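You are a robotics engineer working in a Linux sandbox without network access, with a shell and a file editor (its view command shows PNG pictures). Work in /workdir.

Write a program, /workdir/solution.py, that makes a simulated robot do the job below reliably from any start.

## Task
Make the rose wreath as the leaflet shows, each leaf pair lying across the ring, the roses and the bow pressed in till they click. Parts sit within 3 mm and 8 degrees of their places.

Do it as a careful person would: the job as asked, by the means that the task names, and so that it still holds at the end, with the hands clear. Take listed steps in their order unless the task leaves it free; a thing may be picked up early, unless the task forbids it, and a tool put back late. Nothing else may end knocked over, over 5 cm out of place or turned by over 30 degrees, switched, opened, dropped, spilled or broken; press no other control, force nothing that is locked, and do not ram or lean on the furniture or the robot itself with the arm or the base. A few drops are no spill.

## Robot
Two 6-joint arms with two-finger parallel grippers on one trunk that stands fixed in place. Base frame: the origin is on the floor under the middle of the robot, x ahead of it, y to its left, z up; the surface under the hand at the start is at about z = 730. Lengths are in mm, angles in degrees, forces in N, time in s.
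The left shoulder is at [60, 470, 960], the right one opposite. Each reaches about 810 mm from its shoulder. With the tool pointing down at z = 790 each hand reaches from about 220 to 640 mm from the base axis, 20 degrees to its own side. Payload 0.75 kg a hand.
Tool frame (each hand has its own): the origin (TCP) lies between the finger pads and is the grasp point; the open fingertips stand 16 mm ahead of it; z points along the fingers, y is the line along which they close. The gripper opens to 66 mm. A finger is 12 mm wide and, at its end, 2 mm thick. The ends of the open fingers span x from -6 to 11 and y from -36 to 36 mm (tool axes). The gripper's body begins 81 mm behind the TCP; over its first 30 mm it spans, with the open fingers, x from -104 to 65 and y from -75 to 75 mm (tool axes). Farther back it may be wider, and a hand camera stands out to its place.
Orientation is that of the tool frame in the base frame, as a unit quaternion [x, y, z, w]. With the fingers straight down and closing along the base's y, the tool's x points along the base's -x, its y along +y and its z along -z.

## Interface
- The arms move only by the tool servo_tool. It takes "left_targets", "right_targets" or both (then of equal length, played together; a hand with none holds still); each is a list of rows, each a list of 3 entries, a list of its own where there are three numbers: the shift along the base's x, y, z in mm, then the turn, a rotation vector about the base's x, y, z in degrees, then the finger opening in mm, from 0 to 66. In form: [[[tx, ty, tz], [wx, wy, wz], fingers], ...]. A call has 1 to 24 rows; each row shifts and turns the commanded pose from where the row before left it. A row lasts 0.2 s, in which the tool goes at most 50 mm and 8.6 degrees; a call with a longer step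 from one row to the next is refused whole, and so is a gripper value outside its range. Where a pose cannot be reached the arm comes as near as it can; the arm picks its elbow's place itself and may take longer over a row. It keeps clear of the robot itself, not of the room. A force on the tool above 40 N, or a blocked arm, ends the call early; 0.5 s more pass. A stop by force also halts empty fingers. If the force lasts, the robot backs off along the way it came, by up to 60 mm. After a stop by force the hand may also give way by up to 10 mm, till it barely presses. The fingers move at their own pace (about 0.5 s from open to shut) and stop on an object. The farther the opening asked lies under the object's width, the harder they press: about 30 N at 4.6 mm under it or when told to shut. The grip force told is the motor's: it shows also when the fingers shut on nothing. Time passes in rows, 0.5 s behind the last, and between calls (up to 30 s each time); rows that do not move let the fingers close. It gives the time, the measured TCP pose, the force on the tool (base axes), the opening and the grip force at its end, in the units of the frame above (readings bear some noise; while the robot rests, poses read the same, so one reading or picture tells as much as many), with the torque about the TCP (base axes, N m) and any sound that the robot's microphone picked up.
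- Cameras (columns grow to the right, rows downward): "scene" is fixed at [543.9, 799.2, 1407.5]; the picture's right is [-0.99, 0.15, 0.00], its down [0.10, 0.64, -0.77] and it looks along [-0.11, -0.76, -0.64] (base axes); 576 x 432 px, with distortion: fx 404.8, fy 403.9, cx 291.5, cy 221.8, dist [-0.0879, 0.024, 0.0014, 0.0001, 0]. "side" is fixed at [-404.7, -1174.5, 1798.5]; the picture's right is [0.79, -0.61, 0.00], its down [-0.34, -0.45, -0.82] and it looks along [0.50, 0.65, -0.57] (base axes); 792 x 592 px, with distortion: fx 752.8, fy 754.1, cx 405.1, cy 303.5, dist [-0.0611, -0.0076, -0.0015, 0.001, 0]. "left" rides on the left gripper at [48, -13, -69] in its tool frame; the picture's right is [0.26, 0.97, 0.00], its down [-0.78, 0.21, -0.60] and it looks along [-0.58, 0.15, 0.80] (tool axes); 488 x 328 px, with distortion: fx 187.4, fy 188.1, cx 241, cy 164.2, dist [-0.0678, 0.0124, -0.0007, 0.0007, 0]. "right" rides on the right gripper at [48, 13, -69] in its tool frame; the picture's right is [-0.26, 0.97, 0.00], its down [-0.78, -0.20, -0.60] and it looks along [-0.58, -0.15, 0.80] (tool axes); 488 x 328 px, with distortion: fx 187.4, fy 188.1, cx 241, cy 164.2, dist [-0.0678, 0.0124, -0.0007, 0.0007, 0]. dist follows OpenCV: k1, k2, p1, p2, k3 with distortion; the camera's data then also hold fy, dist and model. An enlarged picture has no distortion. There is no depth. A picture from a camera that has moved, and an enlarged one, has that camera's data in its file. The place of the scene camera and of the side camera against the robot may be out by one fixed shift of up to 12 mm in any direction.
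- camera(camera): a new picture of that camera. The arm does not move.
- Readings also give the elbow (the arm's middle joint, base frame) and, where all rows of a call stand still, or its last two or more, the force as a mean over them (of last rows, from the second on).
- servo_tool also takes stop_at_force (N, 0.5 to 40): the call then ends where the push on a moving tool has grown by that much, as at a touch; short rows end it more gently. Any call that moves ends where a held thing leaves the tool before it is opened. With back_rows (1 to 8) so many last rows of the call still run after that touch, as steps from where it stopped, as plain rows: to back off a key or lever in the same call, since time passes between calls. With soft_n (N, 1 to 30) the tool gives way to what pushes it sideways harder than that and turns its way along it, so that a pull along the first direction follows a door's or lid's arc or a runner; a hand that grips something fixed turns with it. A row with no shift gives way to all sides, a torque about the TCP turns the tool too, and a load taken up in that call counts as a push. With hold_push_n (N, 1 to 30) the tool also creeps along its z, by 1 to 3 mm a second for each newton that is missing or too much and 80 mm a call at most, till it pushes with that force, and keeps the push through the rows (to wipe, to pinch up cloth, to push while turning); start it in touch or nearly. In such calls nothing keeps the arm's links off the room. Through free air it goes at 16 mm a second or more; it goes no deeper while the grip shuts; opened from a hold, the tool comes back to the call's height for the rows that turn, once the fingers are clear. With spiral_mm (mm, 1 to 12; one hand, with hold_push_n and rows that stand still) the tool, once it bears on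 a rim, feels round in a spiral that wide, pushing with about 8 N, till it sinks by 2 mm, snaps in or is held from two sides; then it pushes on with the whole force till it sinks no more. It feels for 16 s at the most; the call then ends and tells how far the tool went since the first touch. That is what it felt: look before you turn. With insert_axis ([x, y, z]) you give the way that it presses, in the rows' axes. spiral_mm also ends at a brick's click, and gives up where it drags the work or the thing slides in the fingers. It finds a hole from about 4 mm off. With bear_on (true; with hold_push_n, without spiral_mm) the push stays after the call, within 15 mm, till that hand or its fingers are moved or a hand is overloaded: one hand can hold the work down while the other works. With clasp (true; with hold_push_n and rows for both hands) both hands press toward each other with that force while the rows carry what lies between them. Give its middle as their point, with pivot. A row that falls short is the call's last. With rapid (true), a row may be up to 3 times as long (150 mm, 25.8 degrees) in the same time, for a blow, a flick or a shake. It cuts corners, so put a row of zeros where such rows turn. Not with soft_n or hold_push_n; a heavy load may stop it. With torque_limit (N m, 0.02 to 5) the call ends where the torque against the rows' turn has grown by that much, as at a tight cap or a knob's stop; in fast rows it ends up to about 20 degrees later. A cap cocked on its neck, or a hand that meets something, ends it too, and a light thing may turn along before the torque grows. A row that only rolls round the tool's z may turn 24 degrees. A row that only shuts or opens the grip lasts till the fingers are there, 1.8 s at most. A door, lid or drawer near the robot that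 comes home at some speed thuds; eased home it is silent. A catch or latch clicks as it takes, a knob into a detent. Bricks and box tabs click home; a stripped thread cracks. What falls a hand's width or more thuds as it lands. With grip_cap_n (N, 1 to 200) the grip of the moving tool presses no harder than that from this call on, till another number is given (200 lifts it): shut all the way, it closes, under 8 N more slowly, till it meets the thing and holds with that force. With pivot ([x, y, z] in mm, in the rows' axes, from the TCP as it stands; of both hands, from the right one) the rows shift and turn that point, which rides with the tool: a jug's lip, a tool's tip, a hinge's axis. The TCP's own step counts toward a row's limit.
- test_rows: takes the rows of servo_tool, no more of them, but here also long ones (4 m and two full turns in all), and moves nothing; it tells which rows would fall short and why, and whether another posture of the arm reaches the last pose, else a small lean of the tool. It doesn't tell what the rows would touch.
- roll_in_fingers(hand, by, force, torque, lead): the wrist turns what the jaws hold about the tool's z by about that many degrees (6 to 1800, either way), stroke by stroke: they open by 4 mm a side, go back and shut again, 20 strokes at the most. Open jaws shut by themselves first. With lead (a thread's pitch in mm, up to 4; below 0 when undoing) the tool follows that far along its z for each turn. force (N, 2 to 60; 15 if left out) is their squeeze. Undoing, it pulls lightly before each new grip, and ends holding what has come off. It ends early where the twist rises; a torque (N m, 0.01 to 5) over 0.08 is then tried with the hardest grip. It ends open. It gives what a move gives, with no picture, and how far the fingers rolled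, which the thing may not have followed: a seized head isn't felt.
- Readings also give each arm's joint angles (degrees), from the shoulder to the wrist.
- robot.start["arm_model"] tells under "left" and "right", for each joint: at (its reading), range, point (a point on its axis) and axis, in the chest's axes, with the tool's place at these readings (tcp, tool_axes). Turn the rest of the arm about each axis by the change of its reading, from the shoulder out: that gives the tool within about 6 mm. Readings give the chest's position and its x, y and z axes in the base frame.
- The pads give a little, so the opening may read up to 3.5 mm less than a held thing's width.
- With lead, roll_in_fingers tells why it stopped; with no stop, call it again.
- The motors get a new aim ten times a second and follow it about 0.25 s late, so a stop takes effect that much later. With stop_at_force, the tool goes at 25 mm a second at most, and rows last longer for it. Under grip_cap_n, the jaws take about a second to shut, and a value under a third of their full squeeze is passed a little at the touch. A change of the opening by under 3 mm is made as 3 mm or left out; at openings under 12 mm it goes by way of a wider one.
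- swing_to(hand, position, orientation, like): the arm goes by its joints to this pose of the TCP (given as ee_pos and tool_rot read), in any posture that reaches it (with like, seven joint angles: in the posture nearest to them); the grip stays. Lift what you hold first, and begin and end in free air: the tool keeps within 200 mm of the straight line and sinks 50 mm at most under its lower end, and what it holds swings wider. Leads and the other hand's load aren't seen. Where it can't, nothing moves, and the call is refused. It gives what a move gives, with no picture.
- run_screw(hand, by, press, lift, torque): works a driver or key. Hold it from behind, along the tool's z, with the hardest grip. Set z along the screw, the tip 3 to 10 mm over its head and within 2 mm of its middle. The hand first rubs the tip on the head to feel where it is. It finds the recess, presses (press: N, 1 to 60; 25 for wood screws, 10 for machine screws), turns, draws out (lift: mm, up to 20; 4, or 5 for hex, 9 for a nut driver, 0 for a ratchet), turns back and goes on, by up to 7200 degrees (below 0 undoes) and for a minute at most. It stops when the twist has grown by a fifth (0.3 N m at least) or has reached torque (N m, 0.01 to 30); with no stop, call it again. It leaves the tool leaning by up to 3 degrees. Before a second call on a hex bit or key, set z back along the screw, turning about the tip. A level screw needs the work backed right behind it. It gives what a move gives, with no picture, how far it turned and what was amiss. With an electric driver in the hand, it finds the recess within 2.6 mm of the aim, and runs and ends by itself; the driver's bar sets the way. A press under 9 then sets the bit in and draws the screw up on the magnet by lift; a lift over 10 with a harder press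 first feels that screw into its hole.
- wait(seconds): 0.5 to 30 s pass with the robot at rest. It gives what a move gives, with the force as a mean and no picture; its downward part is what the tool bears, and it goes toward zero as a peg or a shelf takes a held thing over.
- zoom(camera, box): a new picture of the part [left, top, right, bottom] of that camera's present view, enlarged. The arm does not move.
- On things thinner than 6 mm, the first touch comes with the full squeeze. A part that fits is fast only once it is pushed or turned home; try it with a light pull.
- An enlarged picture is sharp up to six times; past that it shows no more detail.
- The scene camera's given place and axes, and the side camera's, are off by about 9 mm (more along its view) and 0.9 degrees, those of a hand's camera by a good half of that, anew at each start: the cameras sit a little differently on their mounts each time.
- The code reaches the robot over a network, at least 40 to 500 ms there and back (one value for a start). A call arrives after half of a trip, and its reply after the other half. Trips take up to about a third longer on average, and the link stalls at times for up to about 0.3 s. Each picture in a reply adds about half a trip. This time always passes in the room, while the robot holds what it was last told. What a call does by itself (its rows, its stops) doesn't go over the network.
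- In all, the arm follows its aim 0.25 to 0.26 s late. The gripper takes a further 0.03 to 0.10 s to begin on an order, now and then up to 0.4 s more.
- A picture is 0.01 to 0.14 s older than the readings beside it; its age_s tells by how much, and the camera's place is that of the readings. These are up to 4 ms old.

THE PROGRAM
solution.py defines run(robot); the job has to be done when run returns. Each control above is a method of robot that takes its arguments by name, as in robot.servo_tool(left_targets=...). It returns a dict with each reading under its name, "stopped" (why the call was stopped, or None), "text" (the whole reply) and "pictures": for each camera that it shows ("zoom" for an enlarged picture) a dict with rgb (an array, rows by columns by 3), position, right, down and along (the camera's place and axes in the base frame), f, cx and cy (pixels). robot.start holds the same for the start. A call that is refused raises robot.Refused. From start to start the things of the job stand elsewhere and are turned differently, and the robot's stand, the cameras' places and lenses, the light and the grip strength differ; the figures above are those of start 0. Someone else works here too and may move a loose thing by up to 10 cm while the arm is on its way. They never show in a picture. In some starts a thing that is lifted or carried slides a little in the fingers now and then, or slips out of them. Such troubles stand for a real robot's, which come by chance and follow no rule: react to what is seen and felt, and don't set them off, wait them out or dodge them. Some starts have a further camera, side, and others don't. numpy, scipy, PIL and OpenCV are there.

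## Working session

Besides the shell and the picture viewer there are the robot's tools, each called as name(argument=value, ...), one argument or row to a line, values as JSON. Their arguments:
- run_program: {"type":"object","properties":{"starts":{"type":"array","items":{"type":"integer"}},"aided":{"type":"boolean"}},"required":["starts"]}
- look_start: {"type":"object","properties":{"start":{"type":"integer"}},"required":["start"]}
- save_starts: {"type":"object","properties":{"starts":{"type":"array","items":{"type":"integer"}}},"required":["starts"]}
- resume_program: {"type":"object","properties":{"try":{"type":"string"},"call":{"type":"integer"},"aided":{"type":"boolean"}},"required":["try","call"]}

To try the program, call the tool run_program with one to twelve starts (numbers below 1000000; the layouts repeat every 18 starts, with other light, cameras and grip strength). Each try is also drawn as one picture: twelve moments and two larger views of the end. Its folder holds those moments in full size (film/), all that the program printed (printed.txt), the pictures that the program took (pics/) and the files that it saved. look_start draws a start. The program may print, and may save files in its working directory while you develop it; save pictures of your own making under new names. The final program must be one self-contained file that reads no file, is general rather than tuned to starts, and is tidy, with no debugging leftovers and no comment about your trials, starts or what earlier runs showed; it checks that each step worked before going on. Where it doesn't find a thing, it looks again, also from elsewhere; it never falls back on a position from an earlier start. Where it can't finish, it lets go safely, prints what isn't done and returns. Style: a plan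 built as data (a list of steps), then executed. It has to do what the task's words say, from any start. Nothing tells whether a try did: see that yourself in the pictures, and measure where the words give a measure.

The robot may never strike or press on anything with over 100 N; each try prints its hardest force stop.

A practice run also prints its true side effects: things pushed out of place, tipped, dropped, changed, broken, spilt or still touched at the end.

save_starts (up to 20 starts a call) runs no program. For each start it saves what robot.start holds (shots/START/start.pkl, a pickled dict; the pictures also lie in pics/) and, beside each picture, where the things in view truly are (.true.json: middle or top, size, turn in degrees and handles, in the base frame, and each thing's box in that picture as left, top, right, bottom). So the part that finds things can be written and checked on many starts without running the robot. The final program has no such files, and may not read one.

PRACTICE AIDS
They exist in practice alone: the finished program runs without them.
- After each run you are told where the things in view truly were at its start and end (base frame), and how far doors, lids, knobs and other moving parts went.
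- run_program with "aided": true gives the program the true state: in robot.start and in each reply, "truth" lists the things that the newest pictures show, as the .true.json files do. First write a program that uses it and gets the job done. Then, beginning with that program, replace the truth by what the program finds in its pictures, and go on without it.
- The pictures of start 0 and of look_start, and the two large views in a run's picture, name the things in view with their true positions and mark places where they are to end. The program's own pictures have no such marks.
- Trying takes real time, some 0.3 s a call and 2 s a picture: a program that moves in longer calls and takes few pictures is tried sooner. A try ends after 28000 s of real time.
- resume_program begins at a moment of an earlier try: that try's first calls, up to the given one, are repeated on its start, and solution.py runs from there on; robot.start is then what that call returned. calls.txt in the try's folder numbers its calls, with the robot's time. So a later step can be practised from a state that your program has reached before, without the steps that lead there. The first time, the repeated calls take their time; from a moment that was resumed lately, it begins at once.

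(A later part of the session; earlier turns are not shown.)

```bash
cd /workdir; cat src/90_job.py
```

```text
# ---------------------------------------------------------------- the job

EASY_ROUTE, HARDEST_ROUTE, STOPOVER_COST, TOPPLING_COST = 4.5, 36.0, 3.0, 16.0
TURN_TOLERANCE, HEIGHT_TOLERANCE = 4.0, 2.2
ATTEMPTS = 12


class Workshop:
    """What is known of the table, and the steps of the job."""

    def __init__(self, robot):
        self.link = Link(robot)
        self.arms = [Arm(self.link, "right"), Arm(self.link, "left")]
        self.ring, self.hold = None, None
        self.sightings, self.misses, self.surveys = [], [], 0
        self.seated, self.clicked, self.presses = {}, set(), Counter()

    def other(self, arm):
        return self.arms[1 - self.arms.index(arm)]

    def nearer(self, point):
        return min(self.arms, key=lambda arm: np.linalg.norm(arm.shoulder - point))

    def arm_for(self, point):
        """The arm that is nearer to the point, with the other one out of its way."""
        arm = self.nearer(point)
        park(self.other(arm))
        return arm

    def seated_parts(self):
        return [(kind, self.ring @ pose) for kind, pose in self.seated.values()]

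    def things(self, loose=True):
        return ([sighting.footprint for sighting in self.sightings if loose]
                + [pose.place(kind.mesh.vertices) for kind, pose in self.seated_parts()])

    def relief(self, loose=True):
        return bench_relief(self.ring, self.things(loose))

    def unclicked(self):
        return [hole for hole, (kind, _) in self.seated.items() if kind.clicks and hole not in self.clicked]

    # -------- getting ready

    def clear_hands(self):
        for arm in self.arms[::-1]:
            park(arm)

    def find_ring(self):
        self.ring = locate_ring(self.arms)

    def calibrate_arm(self, index):
        calibrate(self.arms[index], self.ring)

    # -------- finding a part

    def survey(self):
        views = []
        self.clear_hands()
        for arm in self.arms:
            arm.grip = WIDE_OPEN
            views += survey_views(arm, self.ring, (0, -120, 60, -240)[self.surveys % 4])
            park(arm)
        self.surveys += 1
        self.sightings = spot_parts(views, self.ring, self.seated_parts())

    def forget(self, kind, pose):
        """Takes a part that has been measured out of the sightings."""
        shape = cKDTree(pose.place(kind.mesh.surface)[:, :2])
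        for sighting in self.sightings:
            margin = 13 if sighting.kind is kind else 5
            sighting.footprint = sighting.footprint[shape.query(sighting.footprint[:, :2])[0] > margin]
        self.sightings = [sighting for sighting in self.sightings if sighting.share > 0.12]

    def missed(self, point):
        return sum(np.linalg.norm((miss - point)[:2]) < 25 for miss in self.misses)

    def measure_at(self, kind, point):
        self.misses.append(point)
        pose = measure(self.arm_for(point), self.relief(), kind, point)
        if pose is None:
            raise Setback(f"there is no {kind.name} where one was expected")
        self.misses.pop()
        self.forget(kind, pose)
        return pose

    def find_part(self, kind):
        """The pose of a loose part of this kind."""
        def doubt(sighting):
            odd = max(abs(np.log(sighting.share)) - (1.7 if kind is LEAF else 0.9), 0)
            return 2 * self.missed(sighting.point) + 2 * odd + np.linalg.norm(sighting.point - self.ring.p) / 300

        if not any(sighting.kind is kind and doubt(sighting) < 2.5 for sighting in self.sightings):
            self.survey()
        sighting = min((sighting for sighting in self.sightings if sighting.kind is kind), key=doubt, default=None)
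        if sighting is None:
            raise Setback(f"no loose {kind.name} is to be seen")
        return self.measure_at(kind, sighting.point)

    # -------- moving a part

    def choose_route(self, kind, pose, holes, stops):
        """Straight to the farthest hole that is easy to reach; else the easiest way, with one more stop or without."""
        relief, shoulder, middle = self.relief(), self.nearer(pose.p).shoulder, pose.place(kind.middle)
        holes = sorted(holes, key=lambda hole: -np.linalg.norm(hole_mouth(self.ring, hole) - shoulder))
        goals = [seats(self.ring, kind, hole) for hole in holes]
        picks = ways_to_pick(self.arms, self.relief(loose=self.missed(middle) < 2), kind, pose)
        for places in goals:
            route = best_route(picks, relief, places, EASY_ROUTE)
            if route:
                return route
        spot = free_spot(self.arms, relief, self.ring)
        places = sum(goals, []) + dearer(stopovers(self.arms, relief, kind, spot, goals[0]), STOPOVER_COST + 2 * stops)
        route = best_route(picks, relief, places + dearer(lying_places(spot, kind, pose), TOPPLING_COST), HARDEST_ROUTE)
        if route is None:
            self.misses.append(middle)
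            raise Setback(f"neither hand can take the {kind.name} as it lies")
        return route

    def pick(self, route, kind, pose):
        park(self.other(route.arm))
        self.hold = grip(route, kind, pose)
        route.arm.move(route.arm.pose().shifted(22 * UP), pace=5)
        route.arm.move(route.arm.pose().shifted(35 * UP), pace=12)
        self.hold.sight(guesses=[route.grasp.closed.inverse()])

    def carry(self, pose):
        """Brings the held part over the pose, clear of all that stands there."""
        hold = self.hold
        lowest = pose.place(hold.kind.mesh.vertices)[:, 2].min()
        hold.arm.travel(hold.tool_for(pose.shifted((PARTS_TOP + 8 - lowest) * UP)), pace=25)
        hold.sight()

    def post_observer(self, pose):
        """Puts the other hand where its camera sees the stem's tip of the held part at this pose."""
        observer, vertices = self.other(self.hold.arm), self.hold.kind.mesh.vertices
        part = pose.place(vertices[vertices[:, 2] > STEM_LENGTH])
        observer.grip = WIDE_OPEN
        observer.travel(lookout(observer, self.relief(), self.hold.tool_for(pose), part, pose.p + 2 * UP, self.things()))
        return observer

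    def let_go(self):
        hold, self.hold = self.hold, None
        hold.release()

    def put_down(self, pose):
        self.carry(pose)
        if pose.tilt < 1:
            plumb(self.hold, self.post_observer(pose), pose)
        else:
            self.hold.bring(pose, 8, pace=6)
        self.hold.bring(pose, -1.5, pace=2, touching=True)
        self.let_go()

    def set_part(self, kind, holes, count):
        """Seats loose parts of this kind till so many of the holes are filled."""
        while sum(hole in self.seated for hole in holes) < count:
            free = [hole for hole in holes if hole not in self.seated]
            pose = self.find_part(kind)
            for stops in range(6):
                hole = next((hole for hole in free if self.stands_in(pose, hole)), None)
                if hole is not None:
                    self.take_over(kind, hole, pose)
                    break
                route = self.choose_route(kind, pose, free, stops)
                self.pick(route, kind, pose)
                if route.place.hole is not None:
                    self.seat(route.place.hole)
                    break
                self.put_down(route.place.pose)
                pose = self.measure_at(kind, route.place.pose.place(kind.middle))
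            else:
                raise Setback(f"the {kind.name} does not come to lie so that it can be set")

    def seat(self, hole):
        hold, arm, kind = self.hold, self.hold.arm, self.hold.kind
        _, place = best_place(arm, self.relief(), hold.pinch, hold.held.inverse(), seats(self.ring, kind, hole))
        if place is None:
            raise Setback(f"the {kind.name} sits too far askew in the fingers")
        heard, mouth = self.link.clicks, place.pose.shifted(STEM_LENGTH * UP)
        self.carry(mouth)
        mouth = feed_stem(hold, self.post_observer(mouth), mouth)
        askew = wrap(heading(mouth.R[:, 0]) - heading(hold.pose.R[:, 0]))
        hold.twist(askew if kind not in ROSES and abs(askew) > 1.5 else 0, max(hold.pose.p[2] - (RING_TOP - 9.5), 0))
        pose = Pose(mouth.p - hold.offset - STEM_LENGTH * UP, about_z(heading(hold.pose.R[:, 0])))
        self.let_go()
        self.presses[hole] = 0
        self.clicked = self.clicked | {hole} if self.link.clicks > heard else self.clicked - {hole}
        self.finish(arm, kind, hole, pose)

    # -------- a part that is in its hole

    def stands_in(self, pose, hole):
        off = pose.p - hole_mouth(self.ring, hole)
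        return pose.tilt < 15 and np.linalg.norm(off[:2]) < 11 and off[2] < -4

    def turn_error(self, kind, pose):
        """Degrees by which a part in its hole has to be turned."""
        errors = [wrap(heading(pose.p - self.ring.p) + spin - heading(pose.R[:, 0])) for spin in kind.turns]
        return 0.0 if kind in ROSES else min(errors, key=abs)

    def turn_true(self, kind, hole, pose):
        """Grips a part in its hole and turns it as it is to sit. Gives the arm and the part's new pose."""
        relief, turned = self.relief(), Place(Pose(pose.p, about_z(self.turn_error(kind, pose)) @ pose.R), hole)
        route = best_route(ways_to_pick(self.arms, relief, kind, pose), relief, [turned], HARDEST_ROUTE)
        if route is None:
            raise Setback(f"neither hand gets at the {kind.name} in hole {hole}")
        park(self.other(route.arm))
        hold = grip(route, kind, pose)
        try:
            hold.sight()
            hold.twist(self.turn_error(kind, hold.pose))
            return route.arm, hold.pose
        finally:
            hold.release()

    def take_over(self, kind, hole, pose):
        """Goes to a part that stands in its hole, and finishes it."""
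        self.seated.pop(hole, None)
        arm = self.arm_for(pose.p)
        arm.grip = WIDE_OPEN
        arm.travel(pressing_pose(arm, self.relief(), pose.place(kind.crown))[0].backed(30))
        self.finish(arm, kind, hole, pose)

    def finish(self, arm, kind, hole, pose):
        """With the hand just above it: turns the part true, presses it home, and checks how it sits."""
        allowed = min(self.presses[hole] + 3, len(PRESS_LEADS))
        for _ in range(9):
            pose, found = refine_pose(kind, pose, [arm.look_at(pose.place(kind.middle), 115)], (3, 3, 2), 2, 6)
            if found < 0.4 or not self.stands_in(pose, hole):
                raise Setback(f"the {kind.name} is not in hole {hole}")
            home = hole in self.clicked if kind.clicks else pose.p[2] < RING_TOP - STEM_LENGTH + HEIGHT_TOLERANCE
            if abs(self.turn_error(kind, pose)) > TURN_TOLERANCE:
                arm, pose = self.turn_true(kind, hole, pose)
            elif not home and self.presses[hole] < allowed:
                arm = self.arm_for(pose.p)
                self.presses[hole] += 1
                if press(arm, self.relief(), kind, pose, PRESS_LEADS[self.presses[hole] - 1]):
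                    self.clicked.add(hole)
            else:
                seat = seats(self.ring, kind, hole)[0].pose
                self.seated[hole] = kind, self.ring.inverse() @ Pose(seat.p, about_z(heading(pose.R[:, 0])))
                return
        raise Setback(f"the {kind.name} in hole {hole} does not come to sit true")

    def look_over(self):
        """The pose of each seated part as it is now; None where it is not made out in its hole."""
        poses = {}
        for arm in self.arms:
            park(self.other(arm))
            arm.grip = WIDE_OPEN
            arm.travel(vantage(arm, self.relief(), self.ring.place([0, 45 * arm.sign, 0]), 300, 0, 0))
            for hole, (kind, pose) in zip(self.seated, self.seated_parts()):
                if self.ring.local(pose.p)[1] * arm.sign > -arm.sign:
                    view = arm.look_at(pose.place(kind.middle), 115)
                    fits = [refine_pose(kind, pose @ Pose(R=about_z(spin)), [view], (3, 3, 1), 2, 8) for spin in (0, 18, -18)]
                    pose, found = max(fits, key=lambda fit: fit[1])
                    poses[hole] = pose if found > 0.35 and self.stands_in(pose, hole) else None
        return poses

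    def check_wreath(self, groups):
        """Looks at all that is set so far, and mends what is turned, lost or not yet clicked in."""
        for _ in range(4):
            sound = True
            for hole, pose in self.look_over().items():
                kind, expected = self.seated[hole]
                if pose is None:
                    point = (self.ring @ expected).place(kind.middle)
                    pose = measure(self.arm_for(point), self.relief(), kind, point)
                if pose is None or not self.stands_in(pose, hole):
                    del self.seated[hole]
                    sound = False
                elif (abs(self.turn_error(kind, pose)) > TURN_TOLERANCE + 1
                      or hole in self.unclicked() and self.presses[hole] < len(PRESS_LEADS)):
                    self.take_over(kind, hole, pose)
                    sound = False
            for kind, holes in groups:
                sound &= all(hole in self.seated for hole in holes)
                self.set_part(kind, holes, len(holes))
            if sound:
                return
        raise Setback("the wreath does not stay as it is set")

    # -------- after a setback

    def free_hands(self):
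        """Lays down what a hand still holds, and takes both hands clear."""
        hold = self.hold
        if hold is not None and hold.filled:
            park(self.other(hold.arm))
            relief = self.relief()
            places = lying_places(free_spot(self.arms, relief, self.ring), hold.kind, hold.pose)
            _, place = best_place(hold.arm, relief, hold.pinch, hold.held.inverse(), places)
            if place is not None:
                hold.arm.travel(hold.tool_for(place.pose.shifted(45 * UP)), pace=25)
                hold.arm.move(hold.tool_for(place.pose.shifted(2 * UP)), pace=5, touching=True)
            self.let_go()
        self.hold = None
        self.clear_hands()

    def recover(self):
        self.free_hands()
        if self.surveys:
            self.ring = track_ring(self.nearer(self.ring.p), self.ring)
            self.survey()


# The leaflet's steps after the first, with the holes counted from the ring's hanging loop.
LEAFLET = ((LEAF, (0, 2, 4, 6, 8, 10, 12)), (PINK_ROSE, (1, 5, 9, 13)), (RED_ROSE, (3, 11)), (BOW, (7,)))


def build_plan():
    """The job as a list of steps: a name, a method of the workshop and its arguments."""
    plan = [("clear the view", Workshop.clear_hands, ()),
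            ("find the ring", Workshop.find_ring, ()),
            ("calibrate the right arm", Workshop.calibrate_arm, (0,)),
            ("calibrate the left arm", Workshop.calibrate_arm, (1,))]
    for stage, (kind, holes) in enumerate(LEAFLET, 1):
        plan += [(f"set {kind.name} {count} of {len(holes)}", Workshop.set_part, (kind, holes, count))
                 for count in range(1, len(holes) + 1)]
        if kind in (LEAF, BOW):
            plan.append((f"check the wreath after the {kind.name}", Workshop.check_wreath, (LEAFLET[:stage],)))
    return plan + [("take the hands clear", Workshop.clear_hands, ())]


def attempt(robot, action, *arguments):
    """Runs the action; tells whether it went through."""
    try:
        action(*arguments)
    except (Setback, robot.Refused) as trouble:
        print(f"  setback: {trouble}")
        return False
    return True


def run(robot):
    shop, plan = Workshop(robot), build_plan()
    for number, (name, action, arguments) in enumerate(plan):
        print(name)
        for _ in range(ATTEMPTS):
            if attempt(robot, action, shop, *arguments):
                break
            attempt(robot, shop.recover)
        else:
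            attempt(robot, shop.free_hands)
            print("not done: " + "; ".join(step[0] for step in plan[number:]))
            return
    if shop.unclicked():
        print(f"not done: no click was heard from the parts in holes {shop.unclicked()}")
    else:
        print("the wreath is made")
```

```bash
cd /workdir; cat dev/s.sh; for s in 4 5 6 8 10 12; do echo "=== $s"; dev/s.sh runs/031_start$s 170 | grep -v "^ *press\|PRESS" | head -60; done
```

```text
#!/bin/bash
# short summary of a log
grep -E 'setback|PRESS|PUTDOWN|stopped: [a-zA-Z]|END|Error|not done|track|move stopped' $1/log.txt | cut -c1-${2:-130}
=== 4
  #238 PUTDOWN [393.1 -18.  736. ] tilt 0
  #315 PUTDOWN [393.1 -18.  736. ] tilt 0
  #381 PUTDOWN [393.1 -18.  736. ] tilt 0
  #507 PUTDOWN [393.1 -18.  736. ] tilt 0
  setback: the pink rose got away from the closing fingers
  #767 track [0. 0. 0.] 0.0
END calls 1033 robot time 1710.9 real 1009 cpu 64
=== 5
  #311 PUTDOWN [315.6 -28.4 736. ] tilt 0
  #400 PUTDOWN [315.6 -28.4 736. ] tilt 0
END calls 898 robot time 1728.7 real 997 cpu 54
=== 6
  setback: the leaf pair got away from the closing fingers
  #197 track [0. 0. 0.] 0.0
  #337 PUTDOWN [370.8 -72.  736. ] tilt 0
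  #412 PUTDOWN [370.8 -72.  736. ] tilt 0
  #486 PUTDOWN [370.8 -72.  736. ] tilt 0
  setback: there is no pink rose where one was expected
  #663 track [0. 0. 0.] 0.0
  #708 PUTDOWN [353.1 -50.9 764.8] tilt 101
  #738 PUTDOWN [367.1 -98.5 767.2] tilt 107
  #765 PUTDOWN [344.6 -65.3 766.7] tilt 105
   # 783 stopped: stopped in row 5 (right hand): the held thing left the tool; the commanded pose is now the measured one | 
  #783 move stopped right stopped in row 5 (right hand): the held thing left the tool; the commanded pose is now the measured 
  setback: the pink rose is not in the fingers as it should be
  #790 track [0. 0. 0.] 0.0
  #830 PUTDOWN [369.2 -98.9 766.4] tilt 105
  #856 PUTDOWN [346.2 -60.7 766.7] tilt 105
  #883 PUTDOWN [377.7 -98.  766.5] tilt 105
  #911 PUTDOWN [345.3 -80.8 766.7] tilt 105
  #941 PUTDOWN [343.7 -72.3 766.3] tilt 105
  #968 PUTDOWN [358.9 -96.  766.8] tilt 106
  setback: the pink rose does not come to lie so that it can be set
  #976 track [0. 0. 0.] 0.0
  #1014 move stopped left out of reach
  setback: the left arm did not get there: out of reach
  #1025 track [0. 0. 0.] 0.0
  #1058 move stopped right out of reach
  setback: the right arm did not get there: out of reach
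  #1069 track [0. 0. 0.] 0.0
  #1113 PUTDOWN [368.3 -98.8 766.6] tilt 106
  #1117 move stopped right out of reach
  setback: the right arm did not get there: out of reach
  #1121 track [0. 0. 0.] 0.0
  #1162 PUTDOWN [345.5 -81.4 766.8] tilt 106
  #1189 PUTDOWN [343.7 -72.3 766.5] tilt 105
  #1217 PUTDOWN [348.3 -70.  772.5] tilt 126
  #1242 PUTDOWN [357.  -95.  766.7] tilt 106
  #1271 PUTDOWN [343.8 -74.9 766.3] tilt 104
  #1297 PUTDOWN [348.2 -71.3 772.6] tilt 126
  setback: the pink rose does not come to lie so that it can be set
  #1307 track [0. 0. 0.] 0.0
  #1345 PUTDOWN [360.5 -96.7 767. ] tilt 107
  #1369 PUTDOWN [344.6 -64.9 766.3] tilt 104
  #1396 PUTDOWN [348.3 -75.  772.5] tilt 126
  #1423 PUTDOWN [361.2 -97.1 766.5] tilt 106
  #1447 PUTDOWN [344.  -67.7 766.4] tilt 105
   # 1466 stopped: stopped in row 5 (right hand): the held thing left the tool; the commanded pose is now the measured one | 
  #1466 move stopped right stopped in row 5 (right hand): the held thing left the tool; the commanded pose is now the measured 
  setback: the pink rose is not in the fingers as it should be
  #1473 track [0. 0. 0.] 0.0
  setback: there is no pink rose where one was expected
  #1498 track [0. 0. 0.] 0.0
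  #1535 move stopped right out of reach
  setback: the right arm did not get there: out of reach
  #1547 track [0. 0. 0.] 0.0
END calls 1880 robot time 3263.3 real 1796 cpu 174
=== 8
  setback: the right hand stays 7 mm off its aim
  #181 track [0. 0. 0.] 0.0
  #381 PUTDOWN [445.1  -6.  738.1] tilt 47
  #409 PUTDOWN [452.5 -17.3 737.9] tilt 65
  setback: the pink rose is no longer where it was seen
  #556 track [0. 0. 0.] 0.0
  setback: neither hand can take the pink rose as it lies
  #577 track [0. 0. 0.] 0.0
  setback: there is no pink rose where one was expected
  #600 track [0. 0. 0.] 0.0
  setback: neither hand can take the pink rose as it lies
  #822 track [0. 0. 0.] 0.0
  setback: neither hand can take the pink rose as it lies
  #864 track [0. 0. 0.] 0.0
  setback: neither hand can take the pink rose as it lies
  #908 track [0. 0. 0.] 0.0
  setback: neither hand can take the pink rose as it lies
  #950 track [0. 0. 0.] 0.0
  setback: neither hand can take the pink rose as it lies
  #994 track [0. 0. 0.] 0.0
  setback: neither hand can take the pink rose as it lies
  #1036 track [0. 0. 0.] 0.0
  setback: neither hand can take the pink rose as it lies
  #1080 track [0. 0. 0.] 0.0
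  setback: neither hand can take the pink rose as it lies
  #1122 track [0. 0. 0.] 0.0
  setback: neither hand can take the pink rose as it lies
  #1166 track [0. 0. 0.] 0.0
  setback: neither hand can take the pink rose as it lies
  #1208 track [0. 0. 0.] 0.0
  setback: neither hand can take the pink rose as it lies
  #1252 track [0. 0. 0.] 0.0
  setback: neither hand can take the pink rose as it lies
  #1294 track [0. 0. 0.] 0.0
not done: set pink rose 4 of 4; set red rose 1 of 2; set red rose 2 of 2; set bow 1 of 1; check the wreath after the bow; take the hands clear
END calls 1309 robot time 2014.1 real 1093 cpu 109
=== 10
  #131 move stopped right out of reach
  setback: the leaf pair could not be brought to its place: out of reach
  #145 track [0. 0. 0.] 0.0
  #651 PUTDOWN [531.2 -53.2 736. ] tilt 0
  setback: neither hand can take the pink rose as it lies
  #668 track [0. 0. 0.] 0.0
  #821 PUTDOWN [413.8  71.6 737.2] tilt 55
END calls 950 robot time 1534.0 real 934 cpu 82
=== 12
  setback: there is no leaf pair where one was expected
  #84 track [0. 0. 0.] 0.0
  #597 PUTDOWN [386.3  80.5 737.2] tilt 55
  #741 PUTDOWN [386.3  80.5 737.2] tilt 55
  setback: there is no bow where one was expected
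  #820 track [0. 0. 0.] 0.0
END calls 919 robot time 1608.2 real 925 cpu 73
```

```bash
cd /workdir; cat dev/spy.py | head -150; echo ------; cat dev/trace.py | head -220
```

```text
import pickle, os, time, contextlib, traceback
np.set_printoptions(suppress=True,linewidth=220,precision=1)
TK={'leaf pair':LEAF,'pink rose':PINK_ROSE,'red rose':RED_ROSE,'ribbon bow':BOW}
class G: off=np.zeros(3); robot=None; moves=[]; keep=[]
class Spy:
    def __init__(s,robot): s.r=robot; s.start=robot.start; s.n=0; s.truth=robot.start.get('truth') or []; s.last=None; s.Refused=robot.Refused; G.robot=s; s.t=0
    def __getattr__(s,k):
        def f(**kw):
            r=getattr(s.r,k)(**kw); s.n+=1; s.t=r.get('time_s',s.t)
            if r.get('truth'): s.truth=r['truth']
            if k=='servo_tool':
                s.last=r
                extra=[l for l in r['text'].split('\n') if not l.startswith(('left','right','chest','time_s','truth','stopped in'))]
                if extra or r['stopped']: print('   #',s.n,'stopped:',(r['stopped'] or '')[:110],'|',' / '.join(extra)[:300])
            return r
        return f
def set_off(ring):
    t=[t for t in (G.robot.start.get('truth') or []) if t['name']=='wreath project board']
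    if t: G.off=ring.p-[t[0]['centre'][0]+5,t[0]['centre'][1],752]
def tstr(p):
    ts=[t for t in G.robot.truth if t['name'] in TK]
    if not ts: return ''
    t=min(ts,key=lambda t:np.linalg.norm(np.array(t['centre'])+G.off-p))
    return 'TRUE %s %s yaw %s tilt %s'%(t['name'][:4],np.array(t['centre'])+G.off,t['yaw'],t['tilt'])
def pstr(kind,pose):
    V=kind.mesh.vertices; c=pose.place((V.min(0)+V.max(0))/2)
    return 'tip %s c %s yaw %.1f tilt %.1f '%(pose.p,c,heading(pose.R[:,0]),pose.tilt)+tstr(c)
def overlay(v,pts,mesh,labels):
    im=np.ascontiguousarray(v.rgb[...,::-1]).copy()
    for lab,at,n,f in outline(v,pts,mesh,labels):
        gap,drop=find_edges(v,lab,at,n,3)
        for a,g,d in zip(at,gap,drop): cv2.circle(im,tuple(np.round(a*16).astype(int)),14,(255,255,0) if d>.3 and abs(g)<1.5 else (0,0,255),-1,cv2.LINE_AA,4)
    return im
def dump(v): return dict(gain=v.arm.colour_gain,side=v.arm.side,rgb=v.rgb,f=v.f,centre=v.centre,cam=(v.camera.p,v.camera.R),hidden=v.hidden,opening=v.opening)
_move=Arm.move
def move(self,pose,pace=40.0,floor=None,touching=False):
    before=(self.command.copy(),self.joints.copy()); n=G.robot.n
    r=_move(self,pose,pace,floor,touching)
    G.moves.append(dict(side=self.side,before=before,goal=self.solve(pose),command=self.command.copy(),joints=self.joints.copy(),way=self.way.copy(),touching=touching,stopped=r,n=G.robot.n,pace=pace,force=self.force))
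    return r
Arm.move=move
def spied(body):
    def run(robot):
        t0=time.time()
        with open('log.txt','w',buffering=1) as f, contextlib.redirect_stdout(f):
            try: body(Spy(robot))
            except BaseException: traceback.print_exc(file=f)
            print('END calls',G.robot.n,'robot time',G.robot.t,'real %.0f cpu %.0f'%(time.time()-t0,time.process_time()))
        pickle.dump(G.moves,open('moves.pkl','wb'))
        if G.keep: pickle.dump(G.keep,open('keep.pkl','wb'))
    return run
------
def wrapf(owner,name,after=None,before=None):
    f=getattr(owner,name) if not isinstance(owner,dict) else owner[name]
    def g(*a,**k):
        if before: before(*a,**k)
        r=f(*a,**k)
        if after: after(r,*a,**k)
        return r
    if isinstance(owner,dict): owner[name]=g
    else: setattr(owner,name,g)
GL=globals(); PICS=True
def P(*a): print('  #%d'%G.robot.n,*a)
def save(tag,ims):
    if PICS: cv2.imwrite('o%03d_%s.jpg'%(G.robot.n,tag),np.hstack(ims),[cv2.IMWRITE_JPEG_QUALITY,90])
wrapf(Workshop,'find_ring',lambda r,s:(set_off(s.ring),P('ring',s.ring.p,'off',G.off)))
wrapf(Workshop,'survey',lambda r,s:P('survey',[(t.kind.name[:4],t.point[:2].round().tolist(),round(t.share,2)) for t in s.sightings]))
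def _rec(r,kind,point,views):
    P('recognise %.2f'%r[1],pstr(kind,r[0]) if r[0] else point)
    if r[1]<0.7: save('rec',[overlay(v,v.camera.local(r[0].place(kind.mesh.vertices)),kind.mesh,kind.colours+(STEM,)) if r[0] else v.rgb[...,::-1] for v in views])
wrapf(GL,'recognise',_rec)
def gstr(g):
    return 'spin %.0f pitch %.0f h %.1f'%(heading(g.R[:,1])-90,np.degrees(np.arcsin(-g.R[2,0])),g.place(PINCH_POINT)[2])
wrapf(Workshop,'choose_route',lambda r,s,kind,pose,holes,stops:P('route %.2f'%r.cost,r.arm.side,'hole',r.place.hole,gstr(r.grasp.closed),'roll %.0f'%np.linalg.norm(turn_of(r.grasp.open.R@r.grasp.closed.R.T)),'picklean %.0f'%(180-(pose@r.grasp.open).tilt),'margins %.0f %.0f'%(r.arm.margin(pose@r.grasp.open),r.arm.margin(r.place.pose@r.grasp.closed)),r.place.pose.p,'tilt %.0f w %.0f'%(r.place.pose.tilt,r.grasp.pinch.width)))
def _ref(r,kind,pose,views,*a,**k):
    if len(views)==1:
        P('refine %.2f d'%r[1],r[0].place(kind.middle)-pose.place(kind.middle),pstr(kind,r[0])); v=views[0]
        save('ref',[overlay(v,v.camera.local(r[0].place(kind.mesh.vertices)),kind.mesh,kind.colours+(STEM,))])
wrapf(GL,'refine_pose',_ref)
def _fit(r,s,own,side,guess,slack): G.fits=getattr(G,'fits',[])+[r[0]]; G.views=(own,side)
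wrapf(Hold,'fit',_fit)
_sight=Hold.sight
def sight(s,side=None,guesses=()):
    G.fits=[]; old=s.held
    try: _sight(s,side,guesses)
    finally:
        own,side=G.views; pts=s.shape(s.held,s.squash); L=s.kind.colours+(STEM,); goal=getattr(G,'goal',None)
        P('sight f',' '.join('%.2f'%f for f in G.fits),'g',s.arm.opening,'sq %.2f'%s.squash,'dheld',s.held.p-old.p,turn_of(s.held.R@old.R.T),'off',s.offset,*(['rel',s.pose.p-goal.p,'rot',turn_of(s.pose.R@goal.R.T),'F',s.arm.force,tstr(s.pose.p+16*UP)[10:]] if side is not None else [pstr(s.kind,s.pose)]))
        ims=[overlay(own,s.arm.mount.local(pts),s.kind.mesh,L)]
        if side is not None:
            im=overlay(side,side.camera.local(s.arm.pose().place(pts)+s.offset),s.kind.mesh,L)
            for q in side.project(goal.p+6.3*circle(16)): cv2.circle(im,tuple(np.round(q*16).astype(int)),12,(255,0,255),-1,cv2.LINE_AA,4)
            ims.append(im)
        save('sight',ims)
Hold.sight=sight
def _br(s,goal,height,**k):
    if height>6.5 or not hasattr(G,'goal') or np.linalg.norm(goal.p-G.goal.p)>5: G.goal=goal
wrapf(Hold,'bring',lambda r,s,goal,height,**k:P('bring',height,'rel',s.pose.p-goal.p),_br)
def _eye(r,view,hole,search):
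    if search in (5,12) and hasattr(G,'goal') and np.linalg.norm(hole-G.goal.p)<1e-6:
        if r is None: P('no eyelet'); save('noeye',[view.rgb[...,::-1]])
        else: G.goal=Pose(view.on_level(r,RING_TOP),G.goal.R); P('eyelet moved',G.goal.p-hole)
wrapf(GL,'find_eyelet',_eye)
def _s0(*a,**k): G.n0=G.robot.n
wrapf(GL,'settle',lambda r,arm,tool,tol,**k:P('settle',tol,'calls',G.robot.n-G.n0,arm.pose().place(FINGERTIP)-tool.place(FINGERTIP)),_s0)
wrapf(GL,'lookout',lambda r,ob,relief,tool,part,point,things:P('lookout',(r@ob.mount).p-point,'margin %.0f'%ob.margin(r)))
wrapf(GL,'press',lambda r,arm,relief,kind,pose,lead:P('PRESS',r,arm.side,'lean %.0f'%(180-arm.pose().tilt),tstr(pose.p+20*UP)))
def _mv(r,s,pose,pace=40,floor=None,touching=False):
    if r: P('move stopped',s.side,r[:100])
wrapf(Arm,'move',_mv)
wrapf(Hold,'twist',lambda r,s,d,sink=0:P('twist %.1f sink %.1f'%(d,sink),s.pose.p,'F',s.arm.force))
wrapf(Workshop,'put_down',lambda r,s,pose:P('PUTDOWN',pose.p,'tilt %.0f'%pose.tilt))
wrapf(Arm,'bear',lambda r,s,pose,pt,f:P('  bear %d'%-f[2],'at',s.pose().place(pt),'aim',pose.place(pt)[:2],'F',s.force,r or ''))
def _col(r,kind,pose,views):
    ar=sum((silhouette(v,kind,pose)*~v.hidden).sum() for v in views)
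    P('colours',r,np.array([sum((silhouette(v,kind,pose)*evidence(v,o)).sum() for v in views)/ar for o in KINDS])*10)
wrapf(GL,'has_own_colour',_col)
wrapf(GL,'track_ring',lambda r,arm,ring:P('track',r.p-ring.p,'%.1f'%heading(r.R[:,0])))
def _sp(r,views,ring,seated): G.keep.append(dict(n=G.robot.n,views=[dump(v) for v in views],ring=(ring.p,ring.R),seated=[(k.name,p.p,p.R) for k,p in seated],truth=G.robot.truth,off=G.off))
wrapf(GL,'spot_parts',_sp)
run=spied(run)
```

```bash
cd /workdir; grep -n "#5[0-9][0-9] \|^set\|setback" runs/031_start8/log.txt | sed -n '8,80p' | cut -c1-260
```

```text
199:set leaf pair 7 of 7
200:  #501 recognise 0.86 tip [ 341.8 -436.4  729.7] c [ 341.8 -436.3  746.2] yaw 24.1 tilt 0.2 TRUE leaf [ 342.  -437.4  746. ] yaw 24.0 tilt 0
201:  #501 colours True [  6.3 -10.  -10.   -9.5]
202:  #501 route 0.01 right hole 8 spin 0 pitch 2 h 24.5 roll 0 picklean 2 margins 21 19 [368.9 -42.8 739. ] tilt 0 w 13
203:  #504 settle 3.0 calls 1 [0.6 0.9 2. ]
204:  #505 refine 0.82 d [ 0.2  0.  -0.1] tip [ 341.8 -436.3  729.6] c [ 342.  -436.3  746.1] yaw 24.3 tilt 0.5 TRUE leaf [ 342.  -437.4  746. ] yaw 24.0 tilt 0
205:  #507 settle 2.0 calls 2 [ 1.   0.8 -0.3]
206:  #509 settle 1.5 calls 2 [-0.7 -0.7 -0.5]
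207:  #513 sight f 0.86 0.86 g 6.7 sq 0.02 dheld [-0.3 -1.3  0. ] [ 0.1 -1.5 -0.3] off [0. 0. 0.] tip [ 341.3 -439.3  786.1] c [ 341.1 -439.5  802.6] yaw 24.6 tilt 1.0 TRUE leaf [ 341.  -440.4  803. ] yaw 24.0 tilt 1
208:  #517 sight f 0.86 g 6.7 sq 0.02 dheld [ 0.2  0.  -0.6] [-0.  -0.3 -0.1] off [0. 0. 0.] tip [369.3 -43.2 788.5] c [369.  -43.4 805. ] yaw 25.8 tilt 0.9 TRUE leaf [370.  -43.4 805. ] yaw 26.0 tilt 1
209:  #517 lookout [-276.4  213.5  154.6] margin 23
210:  #519 bring 11 rel [-0.  -0.2 10.5]
211:  #520 eyelet moved [1.3 1.2 0. ]
212:  #521 sight f 0.80 g 6.7 sq 0.02 dheld [-0.1 -0.3  0. ] [ 0.9 -0.  -0.1] off [ 1.4 -0.3  0.9] rel [ 0.8 -2.6 11.7] rot [-0.2 -1.3  0.2] F [0.8 0.2 1.6] [369.  -44.4 779. ] yaw 26.0 tilt 1
213:  #522 bring 6 rel [-1.9  0.1  3.2]
214:  #523 bring -4.5 rel [-1.9  1.7 -5.2]
215:  #525 sight f 0.80 g 6.7 sq 0.02 dheld [-0.   0.1  0. ] [-0.1 -0.1 -0.1] off [ 1.5 -0.4  1.1] rel [-1.2  0.9 -4.7] rot [-0.  -0.8  0.9] F [-3.1 -3.8  1.3] [367.  -40.4 763. ] yaw 26.0 tilt 1
216:  #526 twist 0.0 sink 4.8 [368.8 -39.6 743.2] F [-2.7 -1.6  0.3]
217:  #530 refine 0.93 d [-1.7  1.4  1.1] tip [367.1 -39.7 739. ] c [367.  -39.8 755.5] yaw 26.1 tilt 0.3 TRUE leaf [367.  -40.4 755. ] yaw 26.0 tilt 0
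219:  #534 refine 0.88 d [-3.2 -2.9  0.1] tip [518.3 -80.6 739.1] c [518.2 -80.5 755.6] yaw 126.7 tilt 0.6 TRUE leaf [518.  -80.4 755. ] yaw 127.0 tilt 0
220:  #534 refine 0.88 d [-3.2 -2.9  0.2] tip [518.2 -80.6 739.2] c [518.1 -80.5 755.7] yaw 126.7 tilt 0.5 TRUE leaf [518.  -80.4 755. ] yaw 127.0 tilt 0
221:  #534 refine 0.89 d [-3.2 -2.9  0.1] tip [518.3 -80.7 739.1] c [518.2 -80.5 755.6] yaw 126.6 tilt 0.7 TRUE leaf [518.  -80.4 755. ] yaw 127.0 tilt 0
222:  #535 refine 0.91 d [-4.3 -0.1  0.4] tip [432.4 -96.9 739.4] c [432.4 -96.9 755.9] yaw 76.0 tilt 0.2 TRUE leaf [433.  -97.4 755. ] yaw 76.0 tilt 0
223:  #535 refine 0.91 d [-4.3 -0.1  0.4] tip [432.5 -96.8 739.4] c [432.4 -96.9 755.9] yaw 76.0 tilt 0.4 TRUE leaf [433.  -97.4 755. ] yaw 76.0 tilt 0
224:  #535 refine 0.91 d [-4.3 -0.1  0.3] tip [432.4 -96.9 739.3] c [432.4 -96.9 755.8] yaw 75.9 tilt 0.2 TRUE leaf [433.  -97.4 755. ] yaw 76.0 tilt 0
225:  #536 refine 0.93 d [-1.9  2.5  0.6] tip [367.1 -40.2 739.6] c [367.  -40.3 756.1] yaw 25.9 tilt 0.4 TRUE leaf [367.  -40.4 755. ] yaw 26.0 tilt 0
226:  #536 refine 0.93 d [-1.9  2.5  0.6] tip [367.  -40.3 739.6] c [367.  -40.3 756.1] yaw 26.0 tilt 0.1 TRUE leaf [367.  -40.4 755. ] yaw 26.0 tilt 0
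227:  #536 refine 0.93 d [-1.9  2.5  0.6] tip [367.1 -40.2 739.6] c [367.  -40.3 756.1] yaw 25.9 tilt 0.5 TRUE leaf [367.  -40.4 755. ] yaw 26.0 tilt 0
228:  #539 refine 0.91 d [ 0.4 -5.4  0.1] tip [559.4  -4.4 739.1] c [559.4  -4.7 755.6] yaw -3.2 tilt 0.9 TRUE leaf [559.   -4.4 755. ] yaw -3.0 tilt 0
229:  #539 refine 0.91 d [ 0.5 -5.4  0. ] tip [559.5  -4.5 739. ] c [559.5  -4.7 755.5] yaw -3.1 tilt 0.9 TRUE leaf [559.   -4.4 755. ] yaw -3.0 tilt 0
230:  #539 refine 0.91 d [ 0.4 -5.4  0.1] tip [559.4  -4.4 739.1] c [559.4  -4.7 755.6] yaw -3.2 tilt 0.9 TRUE leaf [559.   -4.4 755. ] yaw -3.0 tilt 0
231:  #540 refine 0.91 d [ 1.2  2.1 -0.1] tip [370.2  46.2 738.9] c [370.1  46.1 755.4] yaw 153.4 tilt 0.3 TRUE leaf [370.   46.6 755. ] yaw 153.0 tilt 0
232:  #540 refine 0.91 d [ 1.2  2.1 -0.1] tip [370.2  46.1 738.9] c [370.1  46.1 755.4] yaw 153.5 tilt 0.3 TRUE leaf [370.   46.6 755. ] yaw 153.0 tilt 0
233:  #540 refine 0.91 d [ 1.2  2.1 -0.1] tip [370.2  46.2 738.9] c [370.1  46.1 755.4] yaw 153.3 tilt 0.3 TRUE leaf [370.   46.6 755. ] yaw 153.0 tilt 0
234:  #541 refine 0.89 d [3.7 0.2 0.3] tip [440.6  98.3 739.3] c [440.5  98.3 755.8] yaw 100.7 tilt 0.5 TRUE leaf [440.   98.6 755. ] yaw 101.0 tilt 0
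235:  #541 refine 0.89 d [3.7 0.2 0.3] tip [440.6  98.4 739.3] c [440.5  98.3 755.8] yaw 100.8 tilt 0.5 TRUE leaf [440.   98.6 755. ] yaw 101.0 tilt 0
236:  #541 refine 0.89 d [3.7 0.2 0.3] tip [440.6  98.3 739.3] c [440.5  98.3 755.8] yaw 100.7 tilt 0.5 TRUE leaf [440.   98.6 755. ] yaw 101.0 tilt 0
237:  #542 refine 0.88 d [ 2.9 -2.8  0.2] tip [524.1  76.2 739.2] c [524.2  76.  755.7] yaw 50.6 tilt 0.7 TRUE leaf [524.   76.6 755. ] yaw 50.0 tilt 0
238:  #542 refine 0.87 d [ 3.  -2.8  0.1] tip [524.2  76.2 739.1] c [524.3  76.  755.6] yaw 50.8 tilt 0.8 TRUE leaf [524.   76.6 755. ] yaw 50.0 tilt 0
239:  #542 refine 0.87 d [ 2.9 -2.8  0.2] tip [524.1  76.1 739.2] c [524.2  76.  755.7] yaw 50.5 tilt 0.6 TRUE leaf [524.   76.6 755. ] yaw 50.0 tilt 0
240:set pink rose 1 of 4
241:  #546 recognise 0.94 tip [577.1 315.8 735.8] c [578.  316.3 755.3] yaw 19.8 tilt 0.7 TRUE pink [577.  317.6 756. ] yaw 90.0 tilt 0
242:  #546 colours True [-10.    9.8  -8.  -10. ]
243:  #546 route 1.58 left hole 1 spin -180 pitch -29 h 27.0 roll 0 picklean 28 margins 26 11 [549.1  44.  739. ] tilt 0 w 44
244:  #550 settle 3.0 calls 2 [ 0.1 -0.4  1.4]
245:  #551 refine 0.00 d [0. 0. 0.] tip [577.1 315.8 735.8] c [578.  316.3 755.3] yaw 19.8 tilt 0.7 TRUE pink [524.  240.6 748. ] yaw 45.0 tilt 57
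246:  setback: the pink rose is no longer where it was seen
247:  #556 track [0. 0. 0.] 0.0
248:  #569 survey [('pink', [356.0, 358.0], 1.2), ('pink', [365.0, 436.0], 0.95), ('pink', [515.0, 440.0], 0.94), ('pink', [532.0, 242.0], 0.69), ('red ', [438.0, 417.0], 0.85), ('red ', [444.0, 274.0], 0.93), ('bow', [412.0, 169.0], 0.68)]
249:  #573 recognise 0.76 tip [508.4 240.3 736.1] c [523.8 240.  747.9] yaw 166.1 tilt 54.9 TRUE pink [524.  240.6 748. ] yaw 45.0 tilt 57
250:  #573 colours True [-10.    9.7  -9.7 -10. ]
251:  setback: neither hand can take the pink rose as it lies
252:  #577 track [0. 0. 0.] 0.0
253:  #592 survey [('pink', [360.0, 400.0], 2.16), ('pink', [514.0, 442.0], 1.07), ('pink', [529.0, 238.0], 0.81), ('red ', [437.0, 418.0], 0.83), ('red ', [445.0, 286.0], 0.88), ('bow', [410.0, 169.0], 0.6)]
254:  #596 recognise 0.00 [359.5 400.4 757. ]
255:  setback: there is no pink rose where one was expected
301:set pink rose 2 of 4
332:set pink rose 3 of 4
362:set pink rose 4 of 4
366:  setback: neither hand can take the pink rose as it lies
372:  setback: neither hand can take the pink rose as it lies
378:  setback: neither hand can take the pink rose as it lies
384:  setback: neither hand can take the pink rose as it lies
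390:  setback: neither hand can take the pink rose as it lies
396:  setback: neither hand can take the pink rose as it lies
402:  setback: neither hand can take the pink rose as it lies
408:  setback: neither hand can take the pink rose as it lies
414:  setback: neither hand can take the pink rose as it lies
420:  setback: neither hand can take the pink rose as it lies
426:  setback: neither hand can take the pink rose as it lies
432:  setback: neither hand can take the pink rose as it lies
```

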